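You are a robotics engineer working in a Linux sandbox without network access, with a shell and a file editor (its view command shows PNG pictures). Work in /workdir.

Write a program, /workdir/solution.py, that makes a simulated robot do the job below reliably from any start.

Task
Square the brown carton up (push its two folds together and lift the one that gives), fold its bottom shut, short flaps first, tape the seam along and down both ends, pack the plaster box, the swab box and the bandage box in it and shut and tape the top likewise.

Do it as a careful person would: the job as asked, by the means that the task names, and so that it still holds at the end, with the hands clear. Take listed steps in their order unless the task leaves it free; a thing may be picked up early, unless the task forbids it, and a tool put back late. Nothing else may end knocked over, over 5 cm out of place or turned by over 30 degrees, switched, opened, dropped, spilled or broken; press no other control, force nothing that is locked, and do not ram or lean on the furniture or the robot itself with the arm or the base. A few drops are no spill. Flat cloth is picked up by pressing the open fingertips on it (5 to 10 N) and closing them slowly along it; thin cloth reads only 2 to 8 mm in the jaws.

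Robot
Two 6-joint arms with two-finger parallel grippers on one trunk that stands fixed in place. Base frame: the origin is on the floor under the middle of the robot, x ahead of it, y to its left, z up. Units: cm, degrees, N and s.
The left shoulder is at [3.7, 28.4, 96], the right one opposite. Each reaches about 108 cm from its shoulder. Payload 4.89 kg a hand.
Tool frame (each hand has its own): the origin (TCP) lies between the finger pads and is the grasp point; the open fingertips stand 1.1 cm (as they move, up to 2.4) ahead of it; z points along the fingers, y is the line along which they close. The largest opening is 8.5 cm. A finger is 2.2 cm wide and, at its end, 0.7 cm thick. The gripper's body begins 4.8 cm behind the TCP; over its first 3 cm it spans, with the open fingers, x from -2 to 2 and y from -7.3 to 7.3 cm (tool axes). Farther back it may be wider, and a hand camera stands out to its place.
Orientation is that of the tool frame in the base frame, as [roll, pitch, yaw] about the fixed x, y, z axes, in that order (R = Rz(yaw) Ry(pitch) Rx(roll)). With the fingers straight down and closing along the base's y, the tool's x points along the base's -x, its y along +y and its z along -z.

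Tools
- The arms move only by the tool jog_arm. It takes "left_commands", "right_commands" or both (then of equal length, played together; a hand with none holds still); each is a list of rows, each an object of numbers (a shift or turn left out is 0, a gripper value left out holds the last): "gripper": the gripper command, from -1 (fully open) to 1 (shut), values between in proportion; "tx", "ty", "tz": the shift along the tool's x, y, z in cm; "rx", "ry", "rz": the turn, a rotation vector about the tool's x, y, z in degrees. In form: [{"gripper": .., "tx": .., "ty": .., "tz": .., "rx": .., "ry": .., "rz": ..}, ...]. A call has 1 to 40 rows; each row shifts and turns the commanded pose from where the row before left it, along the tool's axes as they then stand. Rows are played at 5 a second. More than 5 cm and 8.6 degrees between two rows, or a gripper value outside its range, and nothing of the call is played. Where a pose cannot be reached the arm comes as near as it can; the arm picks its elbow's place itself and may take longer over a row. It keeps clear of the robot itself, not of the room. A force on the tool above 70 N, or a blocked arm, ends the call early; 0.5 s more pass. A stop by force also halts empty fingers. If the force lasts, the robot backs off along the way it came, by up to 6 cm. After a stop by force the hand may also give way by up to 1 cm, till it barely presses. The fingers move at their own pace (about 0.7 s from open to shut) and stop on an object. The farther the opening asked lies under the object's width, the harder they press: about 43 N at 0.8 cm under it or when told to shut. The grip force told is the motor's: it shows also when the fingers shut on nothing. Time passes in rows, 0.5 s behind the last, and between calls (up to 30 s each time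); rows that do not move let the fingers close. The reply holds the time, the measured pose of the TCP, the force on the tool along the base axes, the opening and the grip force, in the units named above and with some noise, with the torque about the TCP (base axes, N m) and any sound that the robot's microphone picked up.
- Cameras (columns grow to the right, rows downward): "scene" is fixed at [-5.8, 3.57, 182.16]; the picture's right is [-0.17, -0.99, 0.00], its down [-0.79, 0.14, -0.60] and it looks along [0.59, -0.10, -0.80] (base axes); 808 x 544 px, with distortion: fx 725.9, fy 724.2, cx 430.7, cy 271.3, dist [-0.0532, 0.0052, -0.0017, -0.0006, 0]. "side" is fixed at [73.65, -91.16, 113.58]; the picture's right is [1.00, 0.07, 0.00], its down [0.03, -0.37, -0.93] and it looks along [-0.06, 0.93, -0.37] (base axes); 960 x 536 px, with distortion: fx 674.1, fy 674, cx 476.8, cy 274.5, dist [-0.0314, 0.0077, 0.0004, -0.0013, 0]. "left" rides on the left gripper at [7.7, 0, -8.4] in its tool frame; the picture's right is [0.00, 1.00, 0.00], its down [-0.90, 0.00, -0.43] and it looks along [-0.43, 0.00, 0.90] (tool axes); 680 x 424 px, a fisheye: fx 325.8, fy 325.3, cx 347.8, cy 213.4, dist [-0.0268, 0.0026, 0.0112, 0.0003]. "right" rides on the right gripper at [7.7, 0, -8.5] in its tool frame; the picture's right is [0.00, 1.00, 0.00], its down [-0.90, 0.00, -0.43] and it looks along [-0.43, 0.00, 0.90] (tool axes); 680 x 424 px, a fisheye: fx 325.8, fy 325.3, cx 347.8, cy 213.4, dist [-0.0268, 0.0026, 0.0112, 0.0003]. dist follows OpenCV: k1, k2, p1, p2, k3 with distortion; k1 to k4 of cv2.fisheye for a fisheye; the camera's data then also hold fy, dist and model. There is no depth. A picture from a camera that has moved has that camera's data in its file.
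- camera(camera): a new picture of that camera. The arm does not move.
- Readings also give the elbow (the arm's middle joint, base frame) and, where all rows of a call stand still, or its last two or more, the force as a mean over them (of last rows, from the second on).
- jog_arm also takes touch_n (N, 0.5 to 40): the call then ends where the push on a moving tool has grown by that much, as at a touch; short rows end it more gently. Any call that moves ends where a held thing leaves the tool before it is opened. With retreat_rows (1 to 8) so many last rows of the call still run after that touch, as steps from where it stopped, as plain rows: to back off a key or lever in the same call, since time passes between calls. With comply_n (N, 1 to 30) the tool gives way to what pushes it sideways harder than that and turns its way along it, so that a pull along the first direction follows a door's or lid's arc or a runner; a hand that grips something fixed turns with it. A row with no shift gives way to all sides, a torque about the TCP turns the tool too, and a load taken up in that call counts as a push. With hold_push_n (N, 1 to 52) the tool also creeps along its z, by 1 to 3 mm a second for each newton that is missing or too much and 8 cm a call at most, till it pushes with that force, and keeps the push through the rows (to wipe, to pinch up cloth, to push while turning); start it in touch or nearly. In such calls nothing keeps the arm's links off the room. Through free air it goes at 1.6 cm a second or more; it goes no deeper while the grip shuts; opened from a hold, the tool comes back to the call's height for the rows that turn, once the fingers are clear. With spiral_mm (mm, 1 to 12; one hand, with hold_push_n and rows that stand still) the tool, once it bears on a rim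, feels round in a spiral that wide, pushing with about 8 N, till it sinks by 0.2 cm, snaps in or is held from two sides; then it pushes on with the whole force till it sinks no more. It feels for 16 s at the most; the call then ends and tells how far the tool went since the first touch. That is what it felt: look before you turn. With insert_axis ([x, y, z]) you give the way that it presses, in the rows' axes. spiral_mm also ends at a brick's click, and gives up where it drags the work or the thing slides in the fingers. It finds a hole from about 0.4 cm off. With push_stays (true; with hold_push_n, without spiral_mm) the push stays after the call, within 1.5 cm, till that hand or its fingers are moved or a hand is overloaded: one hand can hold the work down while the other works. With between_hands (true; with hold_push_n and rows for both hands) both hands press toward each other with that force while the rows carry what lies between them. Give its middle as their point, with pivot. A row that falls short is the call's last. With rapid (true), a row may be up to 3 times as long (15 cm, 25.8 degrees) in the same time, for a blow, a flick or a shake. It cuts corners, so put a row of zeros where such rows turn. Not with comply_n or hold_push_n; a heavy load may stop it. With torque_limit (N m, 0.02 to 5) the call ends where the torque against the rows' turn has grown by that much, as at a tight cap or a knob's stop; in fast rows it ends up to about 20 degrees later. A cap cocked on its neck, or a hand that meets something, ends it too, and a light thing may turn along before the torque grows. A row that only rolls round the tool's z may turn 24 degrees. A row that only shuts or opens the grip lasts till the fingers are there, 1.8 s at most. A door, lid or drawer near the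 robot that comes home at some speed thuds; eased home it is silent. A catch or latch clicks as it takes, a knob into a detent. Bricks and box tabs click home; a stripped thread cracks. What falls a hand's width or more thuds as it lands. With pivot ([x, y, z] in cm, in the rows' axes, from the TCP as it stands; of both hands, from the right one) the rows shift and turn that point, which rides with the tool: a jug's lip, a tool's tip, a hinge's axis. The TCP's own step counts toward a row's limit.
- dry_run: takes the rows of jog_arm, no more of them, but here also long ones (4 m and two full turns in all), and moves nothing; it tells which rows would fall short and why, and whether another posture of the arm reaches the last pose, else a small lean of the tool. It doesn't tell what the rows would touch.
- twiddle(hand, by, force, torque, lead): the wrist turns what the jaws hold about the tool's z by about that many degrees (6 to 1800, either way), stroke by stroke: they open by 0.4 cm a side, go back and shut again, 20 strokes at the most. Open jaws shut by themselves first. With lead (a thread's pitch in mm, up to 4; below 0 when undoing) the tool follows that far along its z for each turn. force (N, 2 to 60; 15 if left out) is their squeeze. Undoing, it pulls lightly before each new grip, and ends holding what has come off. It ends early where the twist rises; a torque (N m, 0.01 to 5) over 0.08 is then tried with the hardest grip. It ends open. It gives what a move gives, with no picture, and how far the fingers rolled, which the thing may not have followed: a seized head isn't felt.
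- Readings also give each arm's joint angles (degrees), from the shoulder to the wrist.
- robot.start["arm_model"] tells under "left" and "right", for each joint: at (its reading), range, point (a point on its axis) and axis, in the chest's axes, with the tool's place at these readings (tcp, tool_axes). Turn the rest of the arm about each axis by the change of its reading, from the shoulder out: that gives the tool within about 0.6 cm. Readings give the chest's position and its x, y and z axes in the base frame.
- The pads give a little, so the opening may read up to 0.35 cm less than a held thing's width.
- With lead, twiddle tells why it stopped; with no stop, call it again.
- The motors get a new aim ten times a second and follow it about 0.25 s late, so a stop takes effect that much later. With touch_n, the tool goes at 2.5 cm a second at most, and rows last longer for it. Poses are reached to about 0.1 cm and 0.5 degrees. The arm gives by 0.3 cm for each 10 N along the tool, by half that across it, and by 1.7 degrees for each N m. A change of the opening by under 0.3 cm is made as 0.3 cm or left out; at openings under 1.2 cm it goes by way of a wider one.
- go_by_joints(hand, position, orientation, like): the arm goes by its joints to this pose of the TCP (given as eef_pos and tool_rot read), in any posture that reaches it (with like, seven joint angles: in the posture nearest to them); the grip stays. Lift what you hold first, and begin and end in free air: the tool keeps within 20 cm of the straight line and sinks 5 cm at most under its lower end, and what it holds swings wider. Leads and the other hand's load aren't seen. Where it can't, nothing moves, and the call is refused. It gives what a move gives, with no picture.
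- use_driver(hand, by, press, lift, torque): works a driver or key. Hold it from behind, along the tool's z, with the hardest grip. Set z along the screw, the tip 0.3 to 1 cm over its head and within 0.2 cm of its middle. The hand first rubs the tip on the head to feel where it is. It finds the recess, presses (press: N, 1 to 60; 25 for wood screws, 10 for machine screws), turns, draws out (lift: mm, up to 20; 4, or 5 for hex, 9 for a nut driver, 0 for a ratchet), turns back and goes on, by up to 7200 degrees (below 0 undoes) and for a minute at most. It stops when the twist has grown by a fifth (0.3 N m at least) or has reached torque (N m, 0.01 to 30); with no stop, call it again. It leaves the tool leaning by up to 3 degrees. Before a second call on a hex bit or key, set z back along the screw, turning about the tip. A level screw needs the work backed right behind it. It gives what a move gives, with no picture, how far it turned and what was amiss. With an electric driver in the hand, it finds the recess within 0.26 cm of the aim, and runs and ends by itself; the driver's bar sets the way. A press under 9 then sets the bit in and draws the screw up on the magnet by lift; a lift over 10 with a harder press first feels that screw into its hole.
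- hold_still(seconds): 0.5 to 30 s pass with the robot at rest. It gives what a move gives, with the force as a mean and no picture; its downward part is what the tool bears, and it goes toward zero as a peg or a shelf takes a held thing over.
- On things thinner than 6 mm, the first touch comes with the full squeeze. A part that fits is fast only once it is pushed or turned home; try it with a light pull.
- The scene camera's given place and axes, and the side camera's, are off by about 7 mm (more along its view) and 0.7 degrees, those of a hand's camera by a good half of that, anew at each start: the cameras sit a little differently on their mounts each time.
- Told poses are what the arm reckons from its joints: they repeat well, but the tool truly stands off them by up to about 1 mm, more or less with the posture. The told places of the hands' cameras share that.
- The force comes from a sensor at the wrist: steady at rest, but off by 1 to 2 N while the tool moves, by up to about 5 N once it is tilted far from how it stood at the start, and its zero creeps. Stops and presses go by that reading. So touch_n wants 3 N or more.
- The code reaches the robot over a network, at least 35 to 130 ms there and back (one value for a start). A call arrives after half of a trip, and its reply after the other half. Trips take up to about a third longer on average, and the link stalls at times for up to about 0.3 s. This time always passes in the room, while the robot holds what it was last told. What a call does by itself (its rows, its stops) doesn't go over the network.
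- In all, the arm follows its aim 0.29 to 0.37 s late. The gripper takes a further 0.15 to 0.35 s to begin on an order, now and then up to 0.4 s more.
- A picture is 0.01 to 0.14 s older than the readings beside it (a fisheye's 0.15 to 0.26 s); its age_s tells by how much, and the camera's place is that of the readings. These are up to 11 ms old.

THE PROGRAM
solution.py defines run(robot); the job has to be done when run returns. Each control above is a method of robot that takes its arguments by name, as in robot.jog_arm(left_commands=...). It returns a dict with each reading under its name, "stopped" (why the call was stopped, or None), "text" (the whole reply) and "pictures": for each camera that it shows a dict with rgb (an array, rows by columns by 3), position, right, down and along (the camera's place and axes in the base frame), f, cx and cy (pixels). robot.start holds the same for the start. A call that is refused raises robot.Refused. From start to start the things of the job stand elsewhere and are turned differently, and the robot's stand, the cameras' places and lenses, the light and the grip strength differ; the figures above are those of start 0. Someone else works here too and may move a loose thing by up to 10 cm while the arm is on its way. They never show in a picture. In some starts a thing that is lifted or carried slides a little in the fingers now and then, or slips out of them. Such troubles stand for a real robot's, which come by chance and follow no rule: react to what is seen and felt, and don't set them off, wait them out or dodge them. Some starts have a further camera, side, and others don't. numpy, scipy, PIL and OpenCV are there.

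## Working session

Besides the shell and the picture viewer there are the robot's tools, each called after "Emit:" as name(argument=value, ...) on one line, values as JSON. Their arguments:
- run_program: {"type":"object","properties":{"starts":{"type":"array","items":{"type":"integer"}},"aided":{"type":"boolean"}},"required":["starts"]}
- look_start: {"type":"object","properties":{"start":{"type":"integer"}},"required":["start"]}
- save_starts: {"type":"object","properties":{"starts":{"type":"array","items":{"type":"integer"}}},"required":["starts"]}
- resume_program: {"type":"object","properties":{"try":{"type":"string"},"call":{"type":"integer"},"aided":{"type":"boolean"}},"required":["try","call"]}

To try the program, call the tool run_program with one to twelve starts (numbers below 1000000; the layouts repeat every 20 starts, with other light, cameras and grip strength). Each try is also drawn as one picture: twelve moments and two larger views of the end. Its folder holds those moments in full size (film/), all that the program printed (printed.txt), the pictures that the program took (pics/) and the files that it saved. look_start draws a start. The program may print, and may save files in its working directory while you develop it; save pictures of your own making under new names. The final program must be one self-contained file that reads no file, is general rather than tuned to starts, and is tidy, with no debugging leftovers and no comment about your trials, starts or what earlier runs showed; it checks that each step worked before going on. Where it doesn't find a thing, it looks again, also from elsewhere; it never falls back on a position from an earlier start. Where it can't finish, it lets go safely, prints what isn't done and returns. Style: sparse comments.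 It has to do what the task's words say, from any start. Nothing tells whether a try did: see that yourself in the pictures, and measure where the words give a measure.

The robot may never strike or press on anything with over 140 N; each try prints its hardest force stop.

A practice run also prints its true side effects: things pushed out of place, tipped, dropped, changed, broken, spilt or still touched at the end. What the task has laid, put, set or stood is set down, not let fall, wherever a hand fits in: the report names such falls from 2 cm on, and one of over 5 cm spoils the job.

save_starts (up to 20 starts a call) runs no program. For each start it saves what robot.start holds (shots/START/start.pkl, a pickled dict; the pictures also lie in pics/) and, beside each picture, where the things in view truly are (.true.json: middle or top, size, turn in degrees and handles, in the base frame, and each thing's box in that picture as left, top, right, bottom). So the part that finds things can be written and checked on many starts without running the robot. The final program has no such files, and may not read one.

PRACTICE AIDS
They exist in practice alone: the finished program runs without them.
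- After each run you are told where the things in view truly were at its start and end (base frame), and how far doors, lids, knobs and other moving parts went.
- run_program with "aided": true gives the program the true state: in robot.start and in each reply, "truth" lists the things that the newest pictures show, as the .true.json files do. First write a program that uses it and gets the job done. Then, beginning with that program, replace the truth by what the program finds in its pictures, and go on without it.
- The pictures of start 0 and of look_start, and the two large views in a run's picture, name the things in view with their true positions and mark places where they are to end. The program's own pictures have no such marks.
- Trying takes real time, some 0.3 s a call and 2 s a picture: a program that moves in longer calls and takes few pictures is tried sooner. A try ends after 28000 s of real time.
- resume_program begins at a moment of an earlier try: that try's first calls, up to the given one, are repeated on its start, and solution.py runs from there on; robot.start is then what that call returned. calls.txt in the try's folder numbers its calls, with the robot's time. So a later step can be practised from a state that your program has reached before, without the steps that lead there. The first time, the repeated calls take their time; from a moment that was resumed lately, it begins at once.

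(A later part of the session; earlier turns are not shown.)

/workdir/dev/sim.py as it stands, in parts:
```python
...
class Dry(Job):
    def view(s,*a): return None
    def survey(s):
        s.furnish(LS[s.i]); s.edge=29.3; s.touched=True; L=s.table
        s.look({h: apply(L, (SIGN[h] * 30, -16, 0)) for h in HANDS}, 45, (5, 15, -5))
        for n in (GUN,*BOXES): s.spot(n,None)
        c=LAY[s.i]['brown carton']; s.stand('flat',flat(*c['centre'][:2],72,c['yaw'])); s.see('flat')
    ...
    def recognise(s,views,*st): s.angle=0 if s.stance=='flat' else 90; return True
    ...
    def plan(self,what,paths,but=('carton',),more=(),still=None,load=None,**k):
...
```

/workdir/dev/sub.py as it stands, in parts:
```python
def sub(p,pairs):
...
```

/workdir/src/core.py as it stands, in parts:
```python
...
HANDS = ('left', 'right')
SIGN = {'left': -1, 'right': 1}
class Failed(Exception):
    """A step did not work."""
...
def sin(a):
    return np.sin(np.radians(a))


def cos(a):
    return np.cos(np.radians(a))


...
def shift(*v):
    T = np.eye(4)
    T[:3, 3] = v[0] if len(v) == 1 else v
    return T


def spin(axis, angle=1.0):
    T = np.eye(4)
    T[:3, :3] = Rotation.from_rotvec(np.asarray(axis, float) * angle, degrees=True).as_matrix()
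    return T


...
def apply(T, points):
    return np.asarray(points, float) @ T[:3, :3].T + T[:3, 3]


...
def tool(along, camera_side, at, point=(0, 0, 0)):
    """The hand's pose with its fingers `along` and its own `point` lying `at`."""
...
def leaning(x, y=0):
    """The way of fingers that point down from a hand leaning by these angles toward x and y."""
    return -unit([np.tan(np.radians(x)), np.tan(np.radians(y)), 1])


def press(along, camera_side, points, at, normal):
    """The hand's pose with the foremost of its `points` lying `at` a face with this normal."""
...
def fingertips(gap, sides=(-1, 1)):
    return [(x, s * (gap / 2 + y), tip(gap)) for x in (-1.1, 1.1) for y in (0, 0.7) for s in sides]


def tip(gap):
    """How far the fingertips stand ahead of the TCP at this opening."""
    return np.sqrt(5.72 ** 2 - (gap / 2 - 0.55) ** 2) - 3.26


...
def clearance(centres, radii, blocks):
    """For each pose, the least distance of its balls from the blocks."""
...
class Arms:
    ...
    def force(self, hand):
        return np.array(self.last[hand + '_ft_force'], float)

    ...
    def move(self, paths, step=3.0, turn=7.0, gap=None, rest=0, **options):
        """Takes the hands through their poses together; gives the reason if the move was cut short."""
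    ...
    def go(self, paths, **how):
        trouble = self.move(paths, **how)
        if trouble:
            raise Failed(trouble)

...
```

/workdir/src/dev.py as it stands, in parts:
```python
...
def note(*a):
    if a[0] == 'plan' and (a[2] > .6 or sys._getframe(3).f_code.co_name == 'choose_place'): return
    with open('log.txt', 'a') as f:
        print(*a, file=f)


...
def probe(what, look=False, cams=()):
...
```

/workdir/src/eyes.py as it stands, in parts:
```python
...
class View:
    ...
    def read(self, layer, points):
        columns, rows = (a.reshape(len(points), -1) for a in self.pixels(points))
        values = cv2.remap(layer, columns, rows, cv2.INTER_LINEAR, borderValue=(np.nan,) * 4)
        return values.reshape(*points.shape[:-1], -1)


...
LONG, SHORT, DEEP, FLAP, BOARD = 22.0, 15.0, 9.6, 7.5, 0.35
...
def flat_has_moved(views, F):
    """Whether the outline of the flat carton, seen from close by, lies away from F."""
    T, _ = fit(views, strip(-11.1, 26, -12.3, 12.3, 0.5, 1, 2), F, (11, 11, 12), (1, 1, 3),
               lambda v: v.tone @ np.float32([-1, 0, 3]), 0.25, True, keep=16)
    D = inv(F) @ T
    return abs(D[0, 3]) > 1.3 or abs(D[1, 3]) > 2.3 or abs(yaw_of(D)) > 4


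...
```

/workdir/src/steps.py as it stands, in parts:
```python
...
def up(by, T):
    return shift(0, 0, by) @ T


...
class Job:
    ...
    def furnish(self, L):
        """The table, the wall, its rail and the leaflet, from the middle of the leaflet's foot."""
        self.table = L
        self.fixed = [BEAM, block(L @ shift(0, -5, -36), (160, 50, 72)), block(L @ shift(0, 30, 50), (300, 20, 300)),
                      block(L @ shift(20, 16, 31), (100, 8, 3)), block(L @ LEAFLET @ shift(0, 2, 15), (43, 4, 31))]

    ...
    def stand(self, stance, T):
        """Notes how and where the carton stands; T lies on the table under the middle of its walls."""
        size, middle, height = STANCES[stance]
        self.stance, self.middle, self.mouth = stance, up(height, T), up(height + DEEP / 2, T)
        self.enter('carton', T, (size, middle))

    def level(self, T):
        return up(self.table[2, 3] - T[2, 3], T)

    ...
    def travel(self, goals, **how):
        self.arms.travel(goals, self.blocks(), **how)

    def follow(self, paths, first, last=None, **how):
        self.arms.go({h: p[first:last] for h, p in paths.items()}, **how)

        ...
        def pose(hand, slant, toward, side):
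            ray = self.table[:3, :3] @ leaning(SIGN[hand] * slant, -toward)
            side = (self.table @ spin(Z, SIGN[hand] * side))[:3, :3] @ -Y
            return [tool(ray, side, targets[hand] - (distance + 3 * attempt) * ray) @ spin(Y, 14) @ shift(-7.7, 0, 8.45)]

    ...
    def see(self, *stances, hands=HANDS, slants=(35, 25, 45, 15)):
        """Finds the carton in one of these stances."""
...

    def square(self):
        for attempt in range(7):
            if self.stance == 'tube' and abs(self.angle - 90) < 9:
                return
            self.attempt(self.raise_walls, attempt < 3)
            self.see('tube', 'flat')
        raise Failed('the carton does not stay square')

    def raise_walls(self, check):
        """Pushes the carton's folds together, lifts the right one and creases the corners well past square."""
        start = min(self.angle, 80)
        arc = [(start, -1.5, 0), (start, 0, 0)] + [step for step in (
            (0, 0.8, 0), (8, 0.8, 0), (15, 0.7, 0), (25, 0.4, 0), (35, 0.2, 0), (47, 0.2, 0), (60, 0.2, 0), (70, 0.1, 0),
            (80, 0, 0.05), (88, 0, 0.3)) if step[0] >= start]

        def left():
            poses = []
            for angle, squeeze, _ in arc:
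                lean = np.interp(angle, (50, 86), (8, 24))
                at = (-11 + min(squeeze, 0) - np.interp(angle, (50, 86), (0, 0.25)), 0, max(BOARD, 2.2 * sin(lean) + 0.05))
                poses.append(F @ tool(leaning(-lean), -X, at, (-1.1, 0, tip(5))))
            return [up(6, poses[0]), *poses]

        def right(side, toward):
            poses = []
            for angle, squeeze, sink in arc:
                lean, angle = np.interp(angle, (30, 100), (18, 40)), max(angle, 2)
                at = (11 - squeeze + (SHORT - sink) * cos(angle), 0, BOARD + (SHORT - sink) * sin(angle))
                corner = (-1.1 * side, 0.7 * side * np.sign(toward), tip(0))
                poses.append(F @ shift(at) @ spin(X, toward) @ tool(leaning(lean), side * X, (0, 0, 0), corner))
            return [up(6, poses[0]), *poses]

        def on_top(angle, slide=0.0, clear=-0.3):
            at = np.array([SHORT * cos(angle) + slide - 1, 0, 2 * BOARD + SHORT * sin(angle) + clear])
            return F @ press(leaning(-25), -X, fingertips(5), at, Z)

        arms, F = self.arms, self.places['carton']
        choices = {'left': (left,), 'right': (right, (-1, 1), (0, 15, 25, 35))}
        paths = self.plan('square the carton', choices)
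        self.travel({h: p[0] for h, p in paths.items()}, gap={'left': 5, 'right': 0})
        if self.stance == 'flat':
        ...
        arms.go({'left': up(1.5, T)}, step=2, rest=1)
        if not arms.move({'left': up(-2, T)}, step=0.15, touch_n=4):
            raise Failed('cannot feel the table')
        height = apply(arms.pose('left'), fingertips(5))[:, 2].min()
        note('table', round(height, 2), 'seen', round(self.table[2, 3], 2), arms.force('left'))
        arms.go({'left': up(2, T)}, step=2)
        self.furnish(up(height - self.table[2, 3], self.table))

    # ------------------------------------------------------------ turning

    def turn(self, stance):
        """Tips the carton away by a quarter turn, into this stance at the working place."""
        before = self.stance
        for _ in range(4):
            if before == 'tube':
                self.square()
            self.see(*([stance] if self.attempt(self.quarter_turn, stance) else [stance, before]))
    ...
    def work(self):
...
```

```bash
cd /workdir; cat src/eyes.py; cat src/dev.py src/t1.py
```

```text
# ---------------------------------------------------------------- pictures

class View:
    """A picture with its camera; `tone` holds the log of its brightness, red over green and green over blue."""

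    def __init__(self, picture, offset=(0, 0, 0)):
        self.axes = np.array([picture[k] for k in ('right', 'down', 'along')], np.float32)
        self.place = np.float32(picture['position'] + np.dot(offset, self.axes))
        self.focal = np.float32([picture['f'], picture.get('fy', picture['f'])])
        self.centre = np.float32([picture['cx'], picture['cy']])
        self.dist = np.float32([*picture.get('dist', ()), 0, 0, 0, 0, 0])
        self.fisheye = picture.get('model') == 'fisheye'
        rgb = cv2.GaussianBlur(np.float32(picture['rgb']), (0, 0), 0.7)
        r, g, b = np.log(rgb + 6).transpose(2, 0, 1)
        self.tone = np.dstack([(r + g + b) / 3, r - g, g - b])
        self.hidden = rgb.max(2) < 4

    def pixels(self, points):
        x, y, z = np.moveaxis((np.float32(points) - self.place) @ self.axes.T, -1, 0)
        k, r = self.dist, np.hypot(x, y) + 1e-6
        if self.fisheye:
            t = np.arctan2(r, z)
            scale = t * (1 + t * t * (k[0] + t * t * (k[1] + t * t * (k[2] + t * t * k[3])))) / r
        else:
            t = np.minimum(r / np.maximum(z, 1e-3), 1.5)
            scale = t * (1 + t * t * (k[0] + t * t * k[1])) / r
        return x * scale * self.focal[0] + self.centre[0], y * scale * self.focal[1] + self.centre[1]

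    def rays(self, columns, rows):
        points = np.float64(np.dstack([np.ravel(columns), np.ravel(rows)]))
        K = np.array([[self.focal[0], 0, self.centre[0]], [0, self.focal[1], self.centre[1]], [0, 0, 1]])
        undo = cv2.fisheye.undistortPoints if self.fisheye else cv2.undistortPoints
        d = np.column_stack([undo(points, K, np.float64(self.dist[:4])).reshape(-1, 2), np.ones(points.shape[1])]) @ self.axes
        return d / norm(d, axis=1, keepdims=True)

    def hide(self, centres, radii):
        """Leaves out what lies behind these balls."""
        height, width = self.hidden.shape
        columns, rows = np.meshgrid(np.arange(2, width, 4), np.arange(2, height, 4))
        away = centres - self.place
        near = norm(away, axis=1) > radii + 0.5
        hit = self.rays(columns, rows) @ away[near].T > np.sqrt((away[near] ** 2).sum(1) - radii[near] ** 2)
        self.hidden |= cv2.resize(np.uint8(hit.any(1)).reshape(rows.shape), (width, height)) > 0

    def layer(self, image, blur=0):
        image = np.float32(image).reshape(*self.hidden.shape, -1)
        if blur > 0.5:
            image = cv2.GaussianBlur(image, (0, 0), blur).reshape(image.shape)
        return np.where(self.hidden[..., None], np.float32('nan'), image)

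    def read(self, layer, points):
        columns, rows = (a.reshape(len(points), -1) for a in self.pixels(points))
        values = cv2.remap(layer, columns, rows, cv2.INTER_LINEAR, borderValue=(np.nan,) * 4)
        return values.reshape(*points.shape[:-1], -1)


def edges(lines, piece):
    """Cuts lines (start, end, the normals of their two faces) into pieces of the same form."""
    pieces = []
    for a, b, *faces in np.array(lines, float):
        n = max(1, round(norm(b - a) / piece))
        pieces += [(a + (b - a) * i / n, a + (b - a) * (i + 1) / n, *faces) for i in range(n)]
    return np.float32(pieces)


def cuboid(size, piece, T=np.eye(4)):
    """The edges of a block that stands on the origin of T."""
    axes, half = T[:3, :3].T, np.asarray(size) / 2
    lines = []
    for k, s, t in itertools.product(range(3), (-1, 1), (-1, 1)):
        i, j = (k + 1) % 3, (k + 2) % 3
        middle = T[:3, 3] + half[2] * axes[2] + s * half[i] * axes[i] + t * half[j] * axes[j]
        lines.append((middle - half[k] * axes[k], middle + half[k] * axes[k], s * axes[i], t * axes[j]))
    return edges(lines, piece)


def outline(corners, piece):
    """The edges of a level shape whose corners run anticlockwise."""
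    return edges([(corners[k - 1], corners[k], Z, Z) for k in range(len(corners))], piece)


def strip(u0, u1, v0, v1, z0, z1, piece):
    return outline([(u0, v0, z0), (u1, v0, z1), (u1, v1, z1), (u0, v1, z0)], piece)


def contrast(view, layer, model, poses, reach, signed):
    """For each pose of a model, how well its edges show, summed, and how many of them could show."""
    R, at = np.float32(poses[:, :3, :3].transpose(0, 2, 1)), np.float32(poses[:, None, :3, 3])
    along = (model[:, 1] - model[:, 0]) @ R
    middle = (model[:, 1] + model[:, 0]) / 2 @ R + at
    ray = middle - view.place
    distance = norm(ray, axis=-1, keepdims=True)
    facing = np.minimum((model[:, 2] @ R * ray).sum(-1), (model[:, 3] @ R * ray).sum(-1)) < -0.05 * distance[..., 0]
    across = np.cross(along, ray)
    across *= np.maximum(reach, 1.2 * distance / view.focal[0]) / (norm(across, axis=-1, keepdims=True) + 1e-6)
    points = middle[:, :, None] + along[:, :, None] * np.float32([[-0.33], [0], [0.33]])
    step = view.read(layer, points + across[:, :, None]) - view.read(layer, points - across[:, :, None])
    step = np.maximum(step.mean((2, 3)), 0) if signed else norm(step.mean(2), axis=-1)
    seen = facing & np.isfinite(step)
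    return np.where(seen, step / (step + 0.15), 0).sum(1), seen.sum(1)


def search(score, guess, span, step, fine, motion=None, keep=6):
    """The pose near a guess with the best score, from grids that grow finer; score(poses, step) rates them."""
    def poses(places):
        if motion:
            return motion(places)
        D = np.tile(np.eye(4), (len(places), 1, 1))
        D[:, :2, 3] = places[:, :2]
        D[:, :3, :3] = Rotation.from_euler('z', places[:, 2], degrees=True).as_matrix()
        return guess @ D

    def rate(places):
        return np.concatenate([score(poses(places[i:i + 4000]), step[0]) for i in range(0, len(places), 4000)])

    step = np.array(step, float)
    places = np.array(list(itertools.product(*[np.arange(-round(a / b), round(a / b) + 1) * b for a, b in zip(span, step)])))
    around = np.array(list(itertools.product((-2, -1, 0, 1, 2), repeat=len(step))))
    while True:
        scores, best = rate(places), []
        while len(best) < keep and scores.max() > -np.inf:
            best.append((scores.max(), places[scores.argmax()]))
            scores[np.abs((places - best[-1][1]) / step).max(1) < 2.5] = -np.inf
        if step[0] <= fine:
            return poses(best[0][1][None])[0], best[0][0]
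        step, keep = step / 2, max(1, keep // 2)
        places = np.concatenate([place + around * step for _, place in best[:keep * 2]])


def fit(views, model, guess, span, step, image=lambda view: view.tone * (1, 2, 2), fine=0.07, signed=False, **how):
    """Finds a model of edges in the views; gives its pose and how well it shows, from 0 to 1.

    With `signed` the model is an outline, and the image has to be higher inside it.
    """
    images, layers = [image(view) for view in views], {}

    def score(poses, reach):
        if reach not in layers:
            layers[reach] = [v.layer(i, 0.25 * reach * v.focal[0] / norm(guess[:3, 3] - v.place)) for v, i in zip(views, images)]
        shown, seen = np.sum([contrast(v, l, model, poses, 0.6 * reach, signed) for v, l in zip(views, layers[reach])], 0)
        return shown / np.maximum(seen, 0.3 * len(model) * len(views))

    return search(score, guess, span, step, fine, **how)


def camera_offset(picture, T, gap):
    """How far a hand's camera sits from where it is told to be, from where the finger pads show."""
    view = View(picture)
    lines = []
    for s in (-1, 1):
        corners = [(-1.1, 0, -3), (-1.1, 0, 0), (1.1, 0, 0), (1.1, 0.7, 0), (1.1, 0.7, -1), (1.1, 0, 0), (1.1, 0, -3.4)]
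        corners = [(x + 0.1, s * (gap / 2 + y), tip(gap) - 0.1 + z) for x, y, z in corners]
        lines += [(corners[i], corners[i + 1], X, X) for i in (0, 1, 2, 3, 5)]
    found, score = fit([view], edges(lines, 0.55), T, (1.2,) * 3, (0.15,) * 3, lambda v: v.tone[..., 0] / 2, 0.015,
                       motion=lambda places: np.array([shift(p) for p in places]) @ T)
    return view.axes @ (T - found)[:3, 3], score


COLOURS = {'plaster box': lambda a, b: (a < -0.1) & (b < -0.3),
           'swab box': lambda a, b: (a < -0.22) & (b > -0.12),
           'bandage box': lambda a, b: (a > 0.2) & (b < -0.17),
           'red': lambda a, b: (a > 0.55) & (b > -0.17) & (b < 0.3),
           'orange': lambda a, b: (a > 0.2) & (b > 0.36)}
TABLE, LEAFLET = 72, spin(X, -29)
ROLLER = shift(14.2, -5.05, 2.9)
LONG, SHORT, DEEP, FLAP, BOARD = 22.0, 15.0, 9.6, 7.5, 0.35

# The carton's bulk, how far the middle of that lies from the middle of its walls, and how high the latter is.
STANCES = {'flat': ((37, 24.6, 1.3), (7.5, 0), 0.6),
           'tube': ((22.7, 24.6, 15.7), (0, 0), 7.85),
           'standing': ((22.7, 15.7, 24.6), (0, 0), 12.3),
           'capped': ((22.7, 15.7, 17.45), (0, 0), 12.3),
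           'lying': ((22.7, 17.45, 15.7), (0, -3.575), 7.85),
           'open': ((22.7, 15.7, 17.45), (0, 0), 5.15),
           'splayed': ((22.7, 22, 17.45), (0, 0), 5.15),
           'shut': ((22.7, 15.7, 10.3), (0, 0), 5.15)}
BOXES = {'plaster box': (9.5, 5.5, 3.2), 'swab box': (8.5, 5.5, 3.8), 'bandage box': (8.0, 5.2, 3.6)}


def coloured(view, name):
    return COLOURS[name](view.tone[..., 1], view.tone[..., 2]) & ~view.hidden & (view.tone[..., 0] > 3.2)


def patches(view, name, height):
    """The patches of a colour as they would lie at this height: area, middle and the hull's mask."""
    mask = cv2.morphologyEx(np.uint8(coloured(view, name)), cv2.MORPH_OPEN, np.ones((2, 2), np.uint8))
    count, labels = cv2.connectedComponents(cv2.dilate(mask, np.ones((9, 9), np.uint8)))
    found = []
    for k in range(1, count):
        rows, columns = np.nonzero((labels == k) & (mask > 0))
        hull = cv2.convexHull(np.column_stack([columns, rows]))[:, 0]
        rays = view.rays(*hull.T)
        if len(rows) > 40 and rays[:, 2].max() < -0.2:
            points = view.place + rays * (height - view.place[2]) / rays[:, 2:]
            found.append((cv2.contourArea(np.float32(points[:, :2])), (points.max(0) + points.min(0)) / 2,
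                          cv2.fillConvexPoly(np.zeros_like(mask), hull, 1)))
    return found


def find_box(views, name, height, allowed):
    """A small box that stands at this height: the pose of its foot, its size as it lies, and how well it shows."""
    seen = [(view, middle, mask) for view in views for area, middle, mask in patches(view, name, height + 2)
            if 12 < area < 160 and allowed(middle)]
    best, tried = (None, None, 0), []
    for _, middle, _ in seen:
        if any(norm(middle - other) < 3 for other in tried):
            continue
        tried.append(middle)
        masks = {view: mask for view, other, mask in seen if norm(middle - other) < 5}
        for order, cost in (((0, 1, 2), 0), ((0, 2, 1), 0.02), ((1, 2, 0), 0.04)):
            size = np.array(BOXES[name])[list(order)]
            T, _ = fit(list(masks), cuboid(size, 1.5), flat(*middle[:2], height, 0), (2.4, 2.4, 90), (0.6, 0.6, 10),
                       lambda view: 0.2 * cv2.GaussianBlur(np.float32(masks[view]), (0, 0), 1), 0.3)
            T, score = fit(list(masks), cuboid(size, 1.5), T, (0.75, 0.75, 6), (0.15, 0.15, 2), fine=0.08, keep=2)
            if score - cost > best[2]:
                best = T, size, score - cost
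    return best


def find_leaflet(views, height):
    """The middle of the foot of the leaflet, which stands along the back of the table."""
    inner = apply(LEAFLET, [(u, 0, w) for u in np.linspace(-19.5, 19.5, 9) for w in np.linspace(1.5, 28.5, 5)])
    outer = np.vstack([apply(LEAFLET, [(u, 0, w) for u in (-24, 24) for w in np.linspace(2, 28, 5)]),
                       [(u, -3, 0) for u in np.linspace(-20, 20, 8)]])
    layers = []
    for view in views:
        light, a, b = np.moveaxis(view.tone - np.median(view.tone[~view.hidden], axis=0), -1, 0)
        layers.append(view.layer(np.clip(-b / 0.1 - 0.3, 0, 1) * (np.abs(a + 0.07) < 0.15) * (light > -0.4), 3))

    def score(poses, _):
        points = np.vstack([inner, outer]) @ poses[:, :3, :3].transpose(0, 2, 1) + poses[:, None, :3, 3]
        white = sum(np.nan_to_num(view.read(layer, points)[..., 0]) for view, layer in zip(views, layers))
        return white[:, :len(inner)].mean(1) - white[:, len(inner):].mean(1)

    L, _ = search(score, flat(70, 0, height, 0) @ spin(Z, -90), (66, 48, 100), (6, 6, 10), 1.5, keep=12)
    return settle_leaflet(views, L, 3)


def settle_leaflet(views, L, span):
    corners = apply(LEAFLET, [(-21, 0, 0), (21, 0, 0), (21, 0, 30.2), (-21, 0, 30.2)])
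    sheet = edges([(corners[k - 1], corners[k], -LEAFLET[:3, 1], -LEAFLET[:3, 1]) for k in range(4)], 3)
    return fit(views, sheet, L, (span, span, 2 * span, span), (1, 1, 2, 1), fine=0.13, keep=2,
               motion=lambda places: np.array([L @ flat(x, y, z, yaw) for x, y, yaw, z in places]))


def find_flat(views, guess, span, turn):
    """The middle of the lower long wall of the flat carton, from its outline, its slots and its creases."""
    def dark(view):
        return -view.tone[..., 0]

    slots = [strip(3.7, 4.3, v - 3.6, v + 3.6, 1.3, 1.3, 1.5) for v in (-8.6, 8.6)]
    creases = [strip(*u, v - 0.3, v + 0.3, *z, 4) for v in (-4.85, 4.85) for u, z in (((-10, 3), (0.7, 1.2)), ((5, 25), (1.3, 1.3)))]
    shape = np.vstack([strip(-10.9, 25.9, -12.4, 12.4, 0.5, 0.9, 3), *slots])
    F, _ = fit(views, shape, guess, (span, span, turn), (1, 1, 3), lambda v: v.tone @ np.float32([-1, 0, 3]), 0.5, True, keep=24)
    F, _ = fit(views, np.vstack([shape, *creases]), F, (0.8, 0.8, 2), (0.2, 0.2, 0.7), dark, 0.05, True, keep=2)
    return F, max(fit([view], np.vstack(slots), F, (0.4, 0.4, 0), (0.2, 0.2, 1), dark, 0.2, True)[1] for view in views)


def flat_has_moved(views, F):
    """Whether the outline of the flat carton, seen from close by, lies away from F."""
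    T, _ = fit(views, strip(-11.1, 26, -12.3, 12.3, 0.5, 1, 2), F, (11, 11, 12), (1, 1, 3),
               lambda v: v.tone @ np.float32([-1, 0, 3]), 0.25, True, keep=16)
    D = inv(F) @ T
    return abs(D[0, 3]) > 1.3 or abs(D[1, 3]) > 2.3 or abs(yaw_of(D)) > 4


def find_edge(views, L):
    """How far the table's front edge, with its yellow band, lies before the leaflet."""
    E, _ = fit(views, strip(-40, 40, -0.5, 0.5, -0.5, -0.5, 4), L @ shift(0, -30, 0), (0, 8, 2), (0.4, 0.4, 1),
               lambda view: 2 * view.tone[..., 2], 0.2, True)
    return -(inv(L) @ E)[1, 3]


def on_roll(radius, angles, z, axis=(3.35, 0.95)):
    return [(axis[0] + radius * cos(a), axis[1] + radius * sin(a), z) for a in angles]


def share(views, name, points):
    """How many of the points that are in view have this colour."""
    values = np.concatenate([view.read(view.layer(coloured(view, name)), np.array(points))[:, 0] for view in views])
    seen = np.isfinite(values)
    return values[seen].sum() / max(seen.sum(), len(points) / 2)


def find_gun(views, height, allowed):
    """The tape gun, lying on its side plate, and how well the colours of its handle, hub and roll fit."""
    def model(piece):
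        return np.vstack([cuboid((12.6, 2.2, 2.9), piece, shift(-8.8, -1.71, 1.4)),
                          outline(on_roll(3.7, range(0, 360, 20), 5.7), piece)])

    parts = (('red', [(a, -1.71, 4.3) for a in range(-14, -3)]), ('red', on_roll(2.8, range(0, 360, 30), 5.6)),
             ('orange', on_roll(4.6, range(0, 360, 30), 5.5)))
    seen = [(view, middle) for view in views for area, middle, _ in patches(view, 'red', height + 4)
            if area > 12 and allowed(middle)]
    best, tried = (None, 0), []
    for _, middle in seen:
        if any(norm(middle - other) < 6 for other in tried):
            continue
        tried.append(middle)
        near = list({view: 0 for view, other in seen if norm(middle - other) < 16})
        G, _ = fit(near, model(2), flat(*middle[:2], height, 0), (12, 12, 180), (1.5, 1.5, 8),
                   lambda view: 0.2 * np.float32(coloured(view, 'red')), 0.4)
        G, _ = fit(near, model(1.3), G, (0.6, 0.6, 3), (0.2, 0.2, 1), lambda v: v.tone[..., 1] - v.tone[..., 2] / 2, keep=2)
        best = max(best, (G, min(share(near, colour, apply(G, points)) for colour, points in parts)), key=lambda f: f[1])
    return best


def find_held_gun(view, G):
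    """The gun as it has dipped in the fingers, from the tape's edges on its roll and on its roller."""
    rims = [on_roll(5.3, range(220, 330, 15), 0.6), on_roll(5.3, range(325, 215, -15), 5.4),
            on_roll(1.25, range(210, 340, 20), 0.6, ROLLER[:2, 3]), on_roll(1.25, range(330, 200, -20), 5.4, ROLLER[:2, 3])]
    model = edges([(a, b, -Y, -Y) for rim in rims for a, b in zip(rim, rim[1:])], 2)
    return fit([view], model, G, (4.5,), (0.25,), lambda v: v.tone[..., 1] + v.tone[..., 2], 0.04, True,
               motion=lambda dips: np.array([G @ shift(-5, 0, 2.9) @ spin(Y, 3 * d) @ shift(5, 0, -2.9) for d, in dips]))


def find_seam(views, C):
    """The pose C of the shut carton's mouth, lined up with the seam or with the tape on it."""
    found = [fit(views, strip(-10.5, 10.5, -w, w, BOARD, BOARD, 2), C, (1, 6), (0.2, 1), lambda v: v.tone @ np.float32([-2, 1, 1]),
                 0.05, True, motion=lambda places: np.array([C @ flat(0, v, 0, yaw) for v, yaw in places])) for w in (0.15, 2.4)]
    return max(found, key=lambda f: f[1])[0]


def tape_shows(views, C):
    """How much the tape differs from the card beside it, piece by piece from the left end to the right."""
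    pieces = [(-11.35, z, -X) for z in (-3.9, -2.8, -1.6)] + [(u, BOARD, Z) for u in np.linspace(-9.8, 9.8, 9)]
    pieces += [(11.35, z, X) for z in (-1.6, -2.8, -3.9)]
    shows = np.full(len(pieces), np.nan)
    for view in views:
        layer = view.layer(view.tone, 1)
        for k, (u, z, normal) in enumerate(pieces):
            points = apply(C, [[(u, v, z) for v in side] for side in ((-1.4, -0.5, 0.5, 1.4), (-4.4, -3.5, 3.5, 4.4))])
            if unit(view.place - points[0, 0]) @ C[:3, :3] @ normal > 0.2:
                weights = (0, 0.5, 0.5) if normal[2] else (1, 2, 0)
                shows[k] = np.fmax(shows[k], np.subtract(*view.read(layer, points).mean(1)) @ weights)
    return shows


def find_carton(views, stance, guess):
    """The carton near a guess: its pose, the angle between its walls and how well it shows."""
    size, middle, _ = STANCES[stance]
    if stance == 'flat':
        F, score = find_flat(views, guess, 14, 30)
        return F, 0, score if score > 0.55 else 0
    model = cuboid(size, 3, shift(*middle, 0))
    if stance == 'splayed':
        walls = cuboid(STANCES['shut'][0], 3)
        flaps = [[(-11, s * 7.7, 10), (-11, s * 9.9, 17.1), (11, s * 9.9, 17.1), (11, s * 7.7, 10)] for s in (-1, 1)]
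        flaps += [[(s * 11.2, -7.3, 10), (s * 11.2, -7.3, 17.1), (s * 11.2, 7.3, 17.1), (s * 11.2, 7.3, 10)] for s in (-1, 1)]
        model = np.vstack([walls[walls[:, :2, 2].min(1) < 10], edges([(*f[k:k + 2], Z, Z) for f in flaps for k in range(3)], 3)])
    if stance != 'tube':
        T, score = fit(views, model, guess, (11, 11, 24), (1, 1, 3), keep=12)
        return T, 90, score

    def sheared(places):
        D = np.array([guess @ flat(x, y, 0, yaw) for x, y, yaw, _ in places])
        D[:, :3, 2] = D[:, :3, 0] * sin(places[:, 3:] + 32) + Z * cos(places[:, 3:] + 32)
        return D

    T, score = fit(views, model, guess, (11, 4, 9, 52), (1, 1, 3, 4), motion=sheared, keep=12)
    return flat(*T[:3, 3], yaw_of(T)), np.degrees(np.arctan2(T[2, 2], T[:3, 2] @ T[:3, 0])), score if score > 0.46 else 0


import sys
np.set_printoptions(precision=2, suppress=True, linewidth=200)
DEV = {'truth': {}}


def note(*a):
    if a[0] == 'plan' and (a[2] > .6 or sys._getframe(3).f_code.co_name == 'choose_place'): return
    with open('log.txt', 'a') as f:
        print(*a, file=f)


def truth(rep):
    t = rep.get('truth') or []
    return {x['name']: x for x in (t.get('things', t) if isinstance(t, dict) else t)}


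def state(T):
    return ' '.join(sorted(f"{n[13:].replace(' flap', '').replace(' bottom', 'B').replace(' top', 'T').replace(' wall', 'W')}={t['now']:.0f}"
                           for n, t in T.items() if 'now' in t and abs(t['now']) > 1.5 and n[13:] not in ('back wall', 'left wall')))


def walls(T, yaw):
    names = ('brown carton left wall', 'brown carton right wall')
    if all(n in T for n in names):
        a, b = (np.array(T[n]['centre']) for n in names)
        return flat(*(a + b) / 2, yaw + wrap(np.degrees(np.arctan2(*(b - a)[1::-1])) - yaw, 180))


def probe(what, look=False, cams=()):
    job = DEV['job']; a = job.arms; W = inv(job.places['carton']); R = W[:3, :3]
    note(f"[{what}] t={a.last['time']}", a.last.get('stopped') or '', ' '.join(a.heard[DEV.get('nh', 0):]),
         *[f"| {h[0]} {apply(W, a.pose(h)[:3, 3])} F {np.round(R @ a.force(h), 1)} g {a.gap(h)}" for h in HANDS]); DEV['nh'] = len(a.heard)
    if 'truth' not in a.robot.start: return
    T = {}
    for c in list(cams) or (['right'] if look else []):
        T.update(truth(job.view(c).reply))
    if T:
        K = walls(T, yaw_of(job.places['carton']))
        note('    STATE', state(T), *(['walls', (W @ K)[:3, 3], round(yaw_of(W @ K), 1)] if K is not None else []))
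        if 'red tape gun' in T and 'right' in a.holding:
            G = a.pose('right') @ inv(GRASP) @ shift(0, 0, 2.9)
            note('    gun in hand', apply(inv(G), T['red tape gun']['centre']), T['red tape gun']['tilt'])


def report(name, T, score, stance=None, angle=None):
    S, more = DEV['truth'], ''
    name = 'red tape gun' if name == GUN else name
    if T is None:
        return note('SEE', name, 'none')
    if name == 'carton':
        K = walls(S, yaw_of(T))
        if stance in ('flat', 'tube') and 'brown carton' in S:
            K = flat(*S['brown carton']['centre'], S['brown carton']['yaw'])
        more = f'{stance} {angle:.0f} ' + state(S)
    else:
        K = flat(*S[name]['centre'], S[name]['yaw']) if name in S else None
    error = f'err {(inv(K) @ T)[:2, 3]} {wrap(yaw_of(inv(K) @ T), 180):.1f}' if K is not None else ''
    job = DEV['job']; D = inv(job.table) @ T if hasattr(job, 'table') else T
    note('SEE', f"#{DEV.get('rec')}", name, f'at {D[:2, 3].round(1)} {yaw_of(D):.0f}', error, score if isinstance(score, list) else round(score, 2), more)


def record(camera, reply, view):
    import pickle
    view.reply = reply
    k = DEV['rec'] = DEV.get('rec', -1) + 1
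    T = truth(reply)
    for n in ('red tape gun', 'brown carton', *BOXES):
        if n in T and n in DEV['truth'] and norm(np.subtract(T[n]['centre'], DEV['truth'][n]['centre'])) > 1:
            note('    moved', n, np.subtract(T[n]['centre'], DEV['truth'][n]['centre']), 'tilt', T[n].get('tilt'), 't', reply.get('time'))
    if reply.get('time', 0) > DEV.get('seen', 0) + 1.5:
        DEV['truth'] = {n: t for n, t in DEV['truth'].items() if 'now' not in t}
    DEV['seen'] = reply.get('time', 0)
    DEV['truth'].update(T)
    picture = dict(reply['pictures'][camera]); picture['rgb'] = cv2.imencode('.png', picture['rgb'])[1]
    job = DEV['job']
    pickle.dump({'camera': camera, 'picture': picture, 'place': view.place, 'hidden': np.packbits(view.hidden), 'time': reply.get('time'),
                 'truth': reply.get('truth'), 'poses': {h: job.arms.pose(h) for h in HANDS},
                 'job': {k: v for k, v in vars(job).items() if k != 'arms'}}, open(f'view_{k:03d}.pkl', 'wb'))


def run(robot):
    job = DEV['job'] = Job(robot)
    try:
        job.work()
        print('done', job.arms.last['time'])
    except Failed as e:
        probe('failed', cams=['scene', 'left', 'right'])
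        note('FAILED', e)
        print('FAILED', job.arms.last['time'], job.stance, e)
```

```bash
cd /workdir; cat dev/sim.py dev/fake.py dev/sub.py dev/log.sh; cp src/steps.py dev/steps_v4.py
```

```text
"""kinematic dry run: python3 dev/sim.py [layouts]; env P='du=.. dyaw=..', WHY='plan name'"""
import sys,os,itertools; sys.path.insert(0,'/workdir/dev')
from fake import *
src=''.join(open(f'/workdir/src/{n}.py').read() for n in ('core','eyes','steps','dev'))
g={}; exec(compile(src,'sol','exec'),g); globals().update({k:v for k,v in g.items() if not k.startswith('__')})
g['find_held_gun']=lambda v,G:(G,1)
g['find_seam']=lambda v,C:C
g['flat_has_moved']=lambda *a:False
g['probe']=g['report']=lambda *a,**k:{}
DEV.update({k:float(v) for k,v in (p.split('=') for p in os.environ.get('P','').split())})
LS=pickle.load(open('/workdir/dev/leaflets.pkl','rb'))
GUNS={4:(31,-12.3,95),5:(33,-10,101),6:(32.3,-4.8,83),8:(31,-9.2,81),9:(32.5,-3.9,86),12:(32,-7,80),14:(33,-12,100),15:(32,-6,76),19:(33,-10,90)}
class Dry(Job):
    def view(s,*a): return None
    def survey(s):
        s.furnish(LS[s.i]); s.edge=29.3; s.touched=True; L=s.table
        s.look({h: apply(L, (SIGN[h] * 30, -16, 0)) for h in HANDS}, 45, (5, 15, -5))
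        for n in (GUN,*BOXES): s.spot(n,None)
        c=LAY[s.i]['brown carton']; s.stand('flat',flat(*c['centre'][:2],72,c['yaw'])); s.see('flat')
    def spot(s,name,views):
        t=LAY[s.i]['red tape gun' if name==GUN else name]; T=flat(*t['centre'][:2],72,t['yaw'])
        if name==GUN and hasattr(s,'place'): T=s.places[GUN]
        elif name==GUN and s.i in GUNS: u,v,a=GUNS[s.i]; T=s.table@flat(u,v,0,a)
        s.enter(name,T,*(GUN_PARTS if name==GUN else [(t['size'],(0,0))])); return T,t['size']
    def recognise(s,views,*st): s.angle=0 if s.stance=='flat' else 90; return True
    def choose_place(s):
        s.choosing=1; Job.choose_place(s); s.choosing=0
    def feel_table(s,T): pass

    def taped(s,*a): return True
    def packed(s,*a): return True
    def plan(self,what,paths,but=('carton',),more=(),still=None,load=None,**k):
        if os.environ.get('WHY','~') in what and not getattr(self,'choosing',0):
            blocks=self.blocks(*but)+list(more)
            names=['beam','table','wall','rail','leaflet']+[n for n in self.loose if n not in but for _ in self.loose[n]]+['more']*len(more)
            for hand,(path,*ch) in paths.items():
                R=[]
                for how in itertools.product(*ch):
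                    p=Posture(hand,path(*how),(load or self.arms.load).get(hand,())); R.append((p.merit(blocks),how,p))
                m,how,p=max(R,key=lambda r:r[0])
                kk=p.ease.argmin(); rooms=[p.room([b]) for b in blocks]; j=int(np.argmin([r.min() for r in rooms]))
                print(f'   {what} {hand} merit {m:.2f} {how} ease {p.ease[kk]:.2f}@{kk}/{len(p.ease)} q={p.q[kk].round().astype(int)} room {rooms[j].min():.1f} {names[j]}@{rooms[j].argmin()}')
        return Job.plan(self,what,paths,but,more,still,load,**k)
def dry(i,V=False,limit=.4):
    out=[]; g['note']=lambda *a:out.append(' '.join(map(str,a)).replace("'left': ",'').replace("'right': ",'')) if a[0] in('route','PLACE') or a[0]=='plan' and (V or a[2]<limit) and not getattr(DEV['job'],'choosing',0) else None
    r=Fake(i); job=DEV['job']=Dry(r); job.i=i
    try: job.work()
    except Failed as e: out.append('FAILED '+str(e))
    P={h:Posture(h,r.log[h]) for h in r.log}
    print(i,'rows',r.rows,'ease',*[f'{P[h].ease.min():.2f}' for h in P],'room',*[f"{P[h].room(job.fixed).min():.1f}" for h in P],'apart %.1f'%P['left'].apart(P['right']).min(),'|',' | '.join(o if V else o.split('{')[0].replace('plan ','') for o in out),flush=True)
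if __name__=='__main__':
    for i in map(int,sys.argv[1:]) if len(sys.argv)>1 else range(20): dry(i,bool(os.environ.get('V')))
"""kinematic stand-in for the robot: follows rows exactly"""
import pickle,numpy as np,sys
from scipy.spatial.transform import Rotation as Rot
sys.path.insert(0,'/workdir/dev')
from arm import layouts
LAY=layouts()
for i,T in enumerate(LAY):
    if 'red tape gun' not in T:
        c=T['brown carton']; a=np.radians(-45); p=np.array(c['centre'][:2])+41*np.array([np.cos(a),np.sin(a)])+5*np.array([-np.sin(a),np.cos(a)])
        T['red tape gun']={'name':'red tape gun','centre':[*p,74.9],'yaw':45,'size':[30.7,12.5,5.8]}
class Fake:
    class Refused(Exception): pass
    def __init__(s,i):
        s.start=pickle.load(open(f'/workdir/shots/{i}/start.pkl','rb')); s.start['truth']=list(LAY[i].values()); s.now={k:v for k,v in s.start.items() if k!='pictures'}; s.rows=0; s.log={'left':[],'right':[]}
    def jog_arm(s,left_commands=None,right_commands=None,**kw):
        for h,rows in(('left',left_commands),('right',right_commands)):
            p=np.array(s.now[h+'_eef_pos'],float); R=Rot.from_euler('xyz',s.now[h+'_tool_rot'],degrees=True)
            for r in rows or [{}]*len(left_commands or right_commands):
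                t=[r.get(k,0) for k in('tx','ty','tz')]; w=[r.get(k,0) for k in('rx','ry','rz')]
                assert np.linalg.norm(t)<=5 and np.linalg.norm(w)<=8.6
                p=p+R.apply(t); R=R*Rot.from_rotvec(w,degrees=True); T=np.eye(4); T[:3,:3]=R.as_matrix(); T[:3,3]=p; s.log[h].append(T)
            s.now[h+'_eef_pos']=p; s.now[h+'_tool_rot']=R.as_euler('xyz',degrees=True)
        touch=kw.get('touch_n',9)<6 and len(left_commands or right_commands)<40
        if touch:
            for h,rows in(('left',left_commands),('right',right_commands)):
                if rows:
                    k=min(len(rows)-1,5); T=s.log[h][-k-1]; s.now[h+'_eef_pos']=T[:3,3]
        for h,rows in(('left',left_commands),('right',right_commands)):
            if rows and 'gripper' in rows[-1]:
                gap=(1-rows[-1]['gripper'])*4.25; s.now[h+'_finger_gap']=2.2 if h=='right' and gap==0 else gap+.7*(h=='left' and 4<gap<4.9)
        gl,gr=s.now['left_finger_gap'],s.now['right_finger_gap']; s.n=getattr(s,'n',0)+1
        for h in s.log: s.now[h+'_ft_force']=[0,0,0]
        if sys._getframe(3).f_code.co_name!='travel' and sys._getframe(2).f_code.co_name!='travel' and (left_commands or [0])[-1:]==[{k:(left_commands or [{}])[-1].get(k) for k in (left_commands or [{}])[-1]}] and left_commands and abs(left_commands[-1]['tz'])<1e-6: s.k=getattr(s,'k',0)+10; s.now['left_ft_force']=[-s.k,s.k,s.k]
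        elif left_commands and right_commands and gl>8 and gr>2 and sys._getframe(2).f_code.co_name!='travel': s.now['left_ft_force']=[0,0,9]
        if sys._getframe(3).f_code.co_name=='meet': s.now['right_ft_force']=[0,0,0]
        s.rows+=len(left_commands or right_commands); s.now.update(stopped='touch' if touch else None,text='')
        return dict(s.now)
    def camera(s,camera): return dict(s.now)
def sub(p,pairs):
    p=f'/workdir/src/{p}.py'; s=open(p).read()
    for a,b in pairs:
        if isinstance(a,tuple):
            assert s.count(a[0])==1,(s.count(a[0]),a); i=s.index(a[0]); j=s.index(a[1],i+1) if a[1] else len(s); s=s[:i]+b+s[j:]
        else:
            assert s.count(a)==1,(s.count(a),a); s=s.replace(a,b)
    open(p,'w').write(s)
#!/bin/bash
# dev/log.sh RUN START [from] [to]
f=/workdir/runs/$1_start$2/log.txt
sed -n "/${3:-.}/,/${4:-ZZZZ}/p" $f | sed -E "s/ +/ /g; s/\[ /[/g; s/ \]/]/g; s/'(left|right)': //g; s/np.float64//g; s/'//g; s/, /,/g" | cut -c1-${W:-170}
```

```bash
cd /workdir; cat > /tmp/e.py <<'EOF'
exec(open('/workdir/dev/sub.py').read())
sub('core',[("def tip(gap):",'''def knuckles(gap):
    return [(0, s * y, z, r) for s in (-1, 1)
            for y, z, r in ((1.3 + gap / 2, tip(gap) - 5, 2), (4.6 + gap / 10, -5.8 - 0.28 * gap, 1.7))]


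def tip(gap):''')])
sub('steps',[(("    def square(self):","    # ------------------------------------------------------------ turning"),'''    def square(self):
        for attempt in range(8):
            if self.stance == 'tube' and abs(self.angle - 90) < 9:
                return
            if self.stance == 'tube' or not self.attempt(self.make_room, attempt):
                self.attempt(self.raise_walls, attempt)
            self.see('tube', 'flat')
        raise Failed('the carton does not stay square')

    def squaring(self, F, start=0, towards=(0, 8, 15), heights=(0, 0)):
        """The hands' paths: the right pushes one fold up against the left, which then takes over on top."""
        sag = 1.2 * cos(start) ** 2 * (start > 0)
        arc = [(start, -2, sag), (start, 0, sag)] + [step for step in (
            (0, 0.8, 0), (8, 0.8, 0), (15, 0.7, 0), (25, 0.4, 0), (35, 0.2, 0), (47, 0.2, 0), (60, 0.2, 0), (70, 0.1, 0),
            (80, 0, 0.05), (88, 0, 0.3)) if step[0] >= start + 5 * (start > 0)]

        def on_top(angle, slide=0.0, clear=-0.3):
            at = np.array([SHORT * cos(angle) + slide - 1, 0, 2 * BOARD + SHORT * sin(angle) + clear + heights[0]])
            return F @ press(leaning(-25), -X, fingertips(5), at, Z)

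        def left():
            poses = []
            for angle, squeeze, _ in arc:
                lean = np.interp(angle, (50, 86), (8, 24))
                at = (-11 + min(squeeze, 0) - np.interp(angle, (50, 86), (0, 0.25)), 0,
                      max(BOARD, 2.2 * sin(lean) + 0.05) + heights[0])
                poses.append(F @ tool(leaning(-lean), -X, at, (-1.1, 0, tip(5))))
            return [up(6, poses[0]), *poses, shift(-F[:3, 0]) @ poses[-1], on_top(88, -15, 2), on_top(88, 0, 2), on_top(88),
                    *map(on_top, (88, 95, 102, 110, 118, 126, 133)), *[on_top(a, 0, 0) for a in (125, 115, 105)],
                    on_top(95, 0, 0.6), on_top(90, 0, 4)]

        def right(side, toward):
            poses = []
            for angle, squeeze, sink in arc:
                lean, angle = np.interp(angle, (60, 88), (18, 4)), max(angle, 2)
                at = (11 - squeeze + SHORT * cos(angle), 0, BOARD + SHORT * sin(angle) - sink + heights[1])
                corner = (-1.1 * side, 0.7 * side * np.sign(toward), tip(0))
                poses.append(F @ shift(at) @ spin(X, toward) @ tool(leaning(lean), side * X, (0, 0, 0), corner))
            return [up(6, poses[0]), *poses, *[poses[-1]] * 4, *[shift(F[:3, :3] @ (3, 0, 3)) @ poses[-1]] * 12]

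        return self.plan('square the carton', {'left': (left,), 'right': (right, (-1, 1), towards)},
                         load={'left': (knuckles(5),), 'right': (knuckles(0),)})

    def make_room(self, attempt):
        """Slides the flat carton to the nearest spot where both hands get well at its folds."""
        F, rated = self.places['carton'], []
        for u, v in sorted(itertools.product((0, -3, 3, -6, 6, -10, 10), (0, -3, 3, -6, -10, 7, -14)), key=norm):
            goal = shift(self.table[:3, :3] @ (u, v, 0)) @ F
            points = apply(goal, list(itertools.product(range(-10, 26, 5), (-11, -5, 0, 5, 11), (1,))))
            others = [b for name, parts in self.loose.items() if name != 'carton' for b in parts] + self.fixed[2:]
            if (u or v) and (clearance(points[None], 2.5, others)[0] < 0
                             or apply(inv(self.table) @ goal, [(-11, 0, 0), (26, 0, 0)])[:, 1].min() < 7 - self.edge):
                continue
            try:
                self.squaring(goal)
                rated.append((min(self.merits[-1], 0.4) - norm((u, v)) / 100, len(rated), goal))
            except NoWay:
                continue
            if self.merits[-1] > 0.3:
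                break
        goal = max(rated)[2] if rated else F
        note('ROOM', (inv(F) @ goal)[:2, 3].round(1), round(max(rated)[0], 2) if rated else None)
        if np.allclose(goal, F) or attempt > 3:
            raise Failed('stays')
        self.stand('flat', goal)

    def raise_walls(self, attempt):
        """Pushes the carton's folds together, lifts the right one and creases the corners well past square."""
        arms, F, start = self.arms, self.places['carton'], min(self.angle, 80)
        paths = self.squaring(F, start)
        self.travel({h: p[0] for h, p in paths.items()}, gap={'left': 5, 'right': 0})
        if self.stance == 'flat':
            if attempt < 4 and flat_has_moved([self.view(h) for h in HANDS], F):
                raise Failed('the carton has been moved')
            left, right = (self.feel_table(h, paths[h][1]) for h in HANDS)
            self.furnish(up((left + right) / 2 - self.table[2, 3], self.table))
            F = self.level(F)
            paths = self.squaring(F, 0, self.picks['right'][1:], ((left - right) / 2, (right - left) / 2))
        self.follow(paths, 1, 2, step=1.5, rest=2)
        free = {h: arms.force(h) for h in HANDS}
        self.follow(paths, 2, 3, step=0.5)
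        self.follow(paths, 3, 4, step=0.3, rest=2)
        probe('pushed')
        if self.stance == 'flat' and (arms.force('right') - free['right']) @ F[:3, 0] < 2:
            raise Failed('the fingers do not meet the folds')
        self.follow(paths, 4, -16, step=1, rest=2)
        for _ in range(3):
            probe('raised')
            if (arms.force('right') - free['right'])[2] > 4:
                break
            arms.go({'right': up(-0.15, arms.aim['right'])}, rest=2)
        else:
            raise Failed('the fold has slipped off the finger')
        arms.go({'left': paths['left'][-16:-13]}, step=2.5)
        arms.go({'left': paths['left'][-13]}, step=0.6, rest=2)
        probe('on top')
        arms.go({'right': paths['right'][-1]}, step=1.5)
        arms.go({'left': paths['left'][-12:-5]}, step=0.7, rest=22)
        probe('peak')
        arms.go({'left': paths['left'][-5:]}, step=1.2)
        self.stand('tube', F)

    def feel_table(self, hand, T):
        """The table's height, from a touch just below the pose T."""
        arms = self.arms
        arms.go({hand: up(1.2, T)}, step=2, rest=1)
        if not arms.move({hand: up(-2, T)}, step=0.15, touch_n=4):
            raise Failed('cannot feel the table')
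        height = apply(arms.pose(hand), fingertips(5 if hand == 'left' else 0))[:, 2].min()
        note('table', round(height, 2), 'seen', round(self.table[2, 3], 2), arms.force(hand))
        arms.go({hand: up(2, T)}, step=2)
        return height

''')])
s=open('/workdir/dev/sim.py').read()
s=s.replace("    def feel_table(s,T): pass\n","    def feel_table(s,h,T): return 72\n").replace("in('route','PLACE')","in('route','PLACE','ROOM')")
s=s.replace("class Dry(Job):","import itertools as it; CNT=it.count()\nArms.force=lambda s,h: next(CNT)*10*np.array([SIGN[h],-SIGN[h],1.])\nclass Dry(Job):")
s=s.replace("    try: job.work()\n","    try: job.work() if not os.environ.get('SQ') else (job.survey(),job.square())\n")
s=s.replace("def recognise(s,views,*st): s.angle","def make_room(s,*a):\n        s.choosing=1\n        try: Job.make_room(s,*a)\n        finally: s.choosing=0\n    def recognise(s,views,*st): s.angle")
open('/workdir/dev/sim.py','w').write(s)
EOF
python3 /tmp/e.py; SQ=1 V=1 python3 dev/sim.py | sed -E 's/plan look [^|]*\| //g; s/\| plan look [^|]*$//; s/plan square the carton//g' | cut -c1-220
```

```text
0 rows 183 ease 3.65 -0.55 room 5.7 6.9 apart 7.0 | ROOM [0. 0.] 0.4 |  0.63 {(), (1, 15)} |  0.63 {(), (1, 15)} 
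1 rows 195 ease 1.54 1.29 room 3.4 7.3 apart 6.6 | ROOM [ 0. -0.] 0.4 |  0.51 {(), (1, 0)} |  0.51 {(), (1, 0)} 
2 rows 196 ease 2.81 -0.26 room 5.7 7.3 apart 6.7 | ROOM [ 3. -3.] 0.36 | ROOM [-0.  0.] 0.4 |  0.5 {(), (1, 8)} |  0.5 {(), (1, 8)} 
3 rows 208 ease 2.41 0.40 room 3.6 5.6 apart 6.6 | ROOM [ 3.4 -2.6] 0.36 | ROOM [0. 0.] 0.4 |  0.4 {(), (1, 0)} |  0.4 {(), (1, 0)} 
4 rows 196 ease 3.38 0.29 room 5.7 6.9 apart 7.0 | ROOM [-3.  -0.3] 0.37 | ROOM [0. 0.] 0.4 |  0.41 {(), (1, 15)} |  0.41 {(), (1, 15)} 
5 rows 195 ease 3.25 0.84 room 5.7 6.9 apart 7.0 | ROOM [0. 0.] 0.4 |  0.63 {(), (1, 15)} |  0.63 {(), (1, 15)} 
6 rows 195 ease 3.08 1.33 room 5.7 6.9 apart 7.0 | ROOM [0. 0.] 0.4 |  0.91 {(), (1, 15)} |  0.91 {(), (1, 15)} 
7 rows 196 ease 2.83 -0.46 room 5.7 7.3 apart 6.6 | ROOM [-3.  0.] 0.34 | ROOM [-0.  0.] 0.37 |  0.37 {(), (1, 0)} |  0.37 {(), (1, 0)} 
8 rows 196 ease 3.21 0.74 room 5.7 6.9 apart 7.0 | ROOM [-6.   0.6] 0.34 | ROOM [0. 0.] 0.4 |  0.74 {(), (1, 15)} |  0.74 {(), (1, 15)} 
9 rows 208 ease 3.51 0.41 room 5.7 6.9 apart 7.0 | ROOM [-6.4 -1.9] 0.33 | ROOM [-0. -0.] 0.4 |  0.61 {(), (1, 15)} |  0.61 {(), (1, 15)} 
10 rows 183 ease 2.30 0.68 room 5.7 7.3 apart 6.6 | ROOM [0. 0.] 0.4 |  0.63 {(), (1, 0)} |  0.63 {(), (1, 0)} 
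11 rows 207 ease 3.36 0.02 room 5.7 6.9 apart 2.5 | ROOM [0. 0.] 0.35 |  0.35 {(), (-1, 15)} |  0.35 {(), (-1, 15)} 
12 rows 196 ease 3.61 -0.13 room 5.7 6.9 apart 7.0 | ROOM [-0.3 -3. ] 0.37 | ROOM [ 0. -0.] 0.4 |  0.66 {(), (1, 15)} |  0.66 {(), (1, 15)} 
13 rows 183 ease 2.80 -0.47 room 5.7 6.9 apart 7.0 | ROOM [-0. -0.] 0.4 |  0.63 {(), (1, 15)} |  0.63 {(), (1, 15)} 
14 rows 196 ease 3.36 -0.38 room 5.7 7.3 apart 6.6 | ROOM [-5.9  0.9] 0.34 | ROOM [ 0. -0.] 0.4 |  0.49 {(), (1, 0)} |  0.49 {(), (1, 0)} 
15 rows 208 ease 3.67 0.91 room 5.7 6.9 apart 7.0 | ROOM [-3.  -0.4] 0.37 | ROOM [0. 0.] 0.4 |  0.45 {(), (1, 15)} |  0.45 {(), (1, 15)} 
16 rows 195 ease 2.92 -0.04 room 5.7 6.9 apart 7.0 | ROOM [-0. -0.] 0.4 |  0.59 {(), (1, 15)} |  0.59 {(), (1, 15)} 
17 rows 207 ease 2.45 0.11 room 5.7 6.9 apart 2.5 | ROOM [ 0. -0.] 0.11 |  0.11 {(), (-1, 15)} |  0.11 {(), (-1, 15)} 
18 rows 196 ease 4.07 0.72 room 5.7 6.9 apart 7.0 | ROOM [-0. -3.] 0.37 | ROOM [-0. -0.] 0.4 |  0.72 {(), (1, 15)} |  0.72 {(), (1, 15)} 
19 rows 208 ease 3.69 0.41 room 5.7 6.9 apart 7.0 | ROOM [-6.   0.7] 0.34 | ROOM [-0.  0.] 0.4 |  0.45 {(), (1, 15)} |  0.45 {(), (1, 15)} 
```

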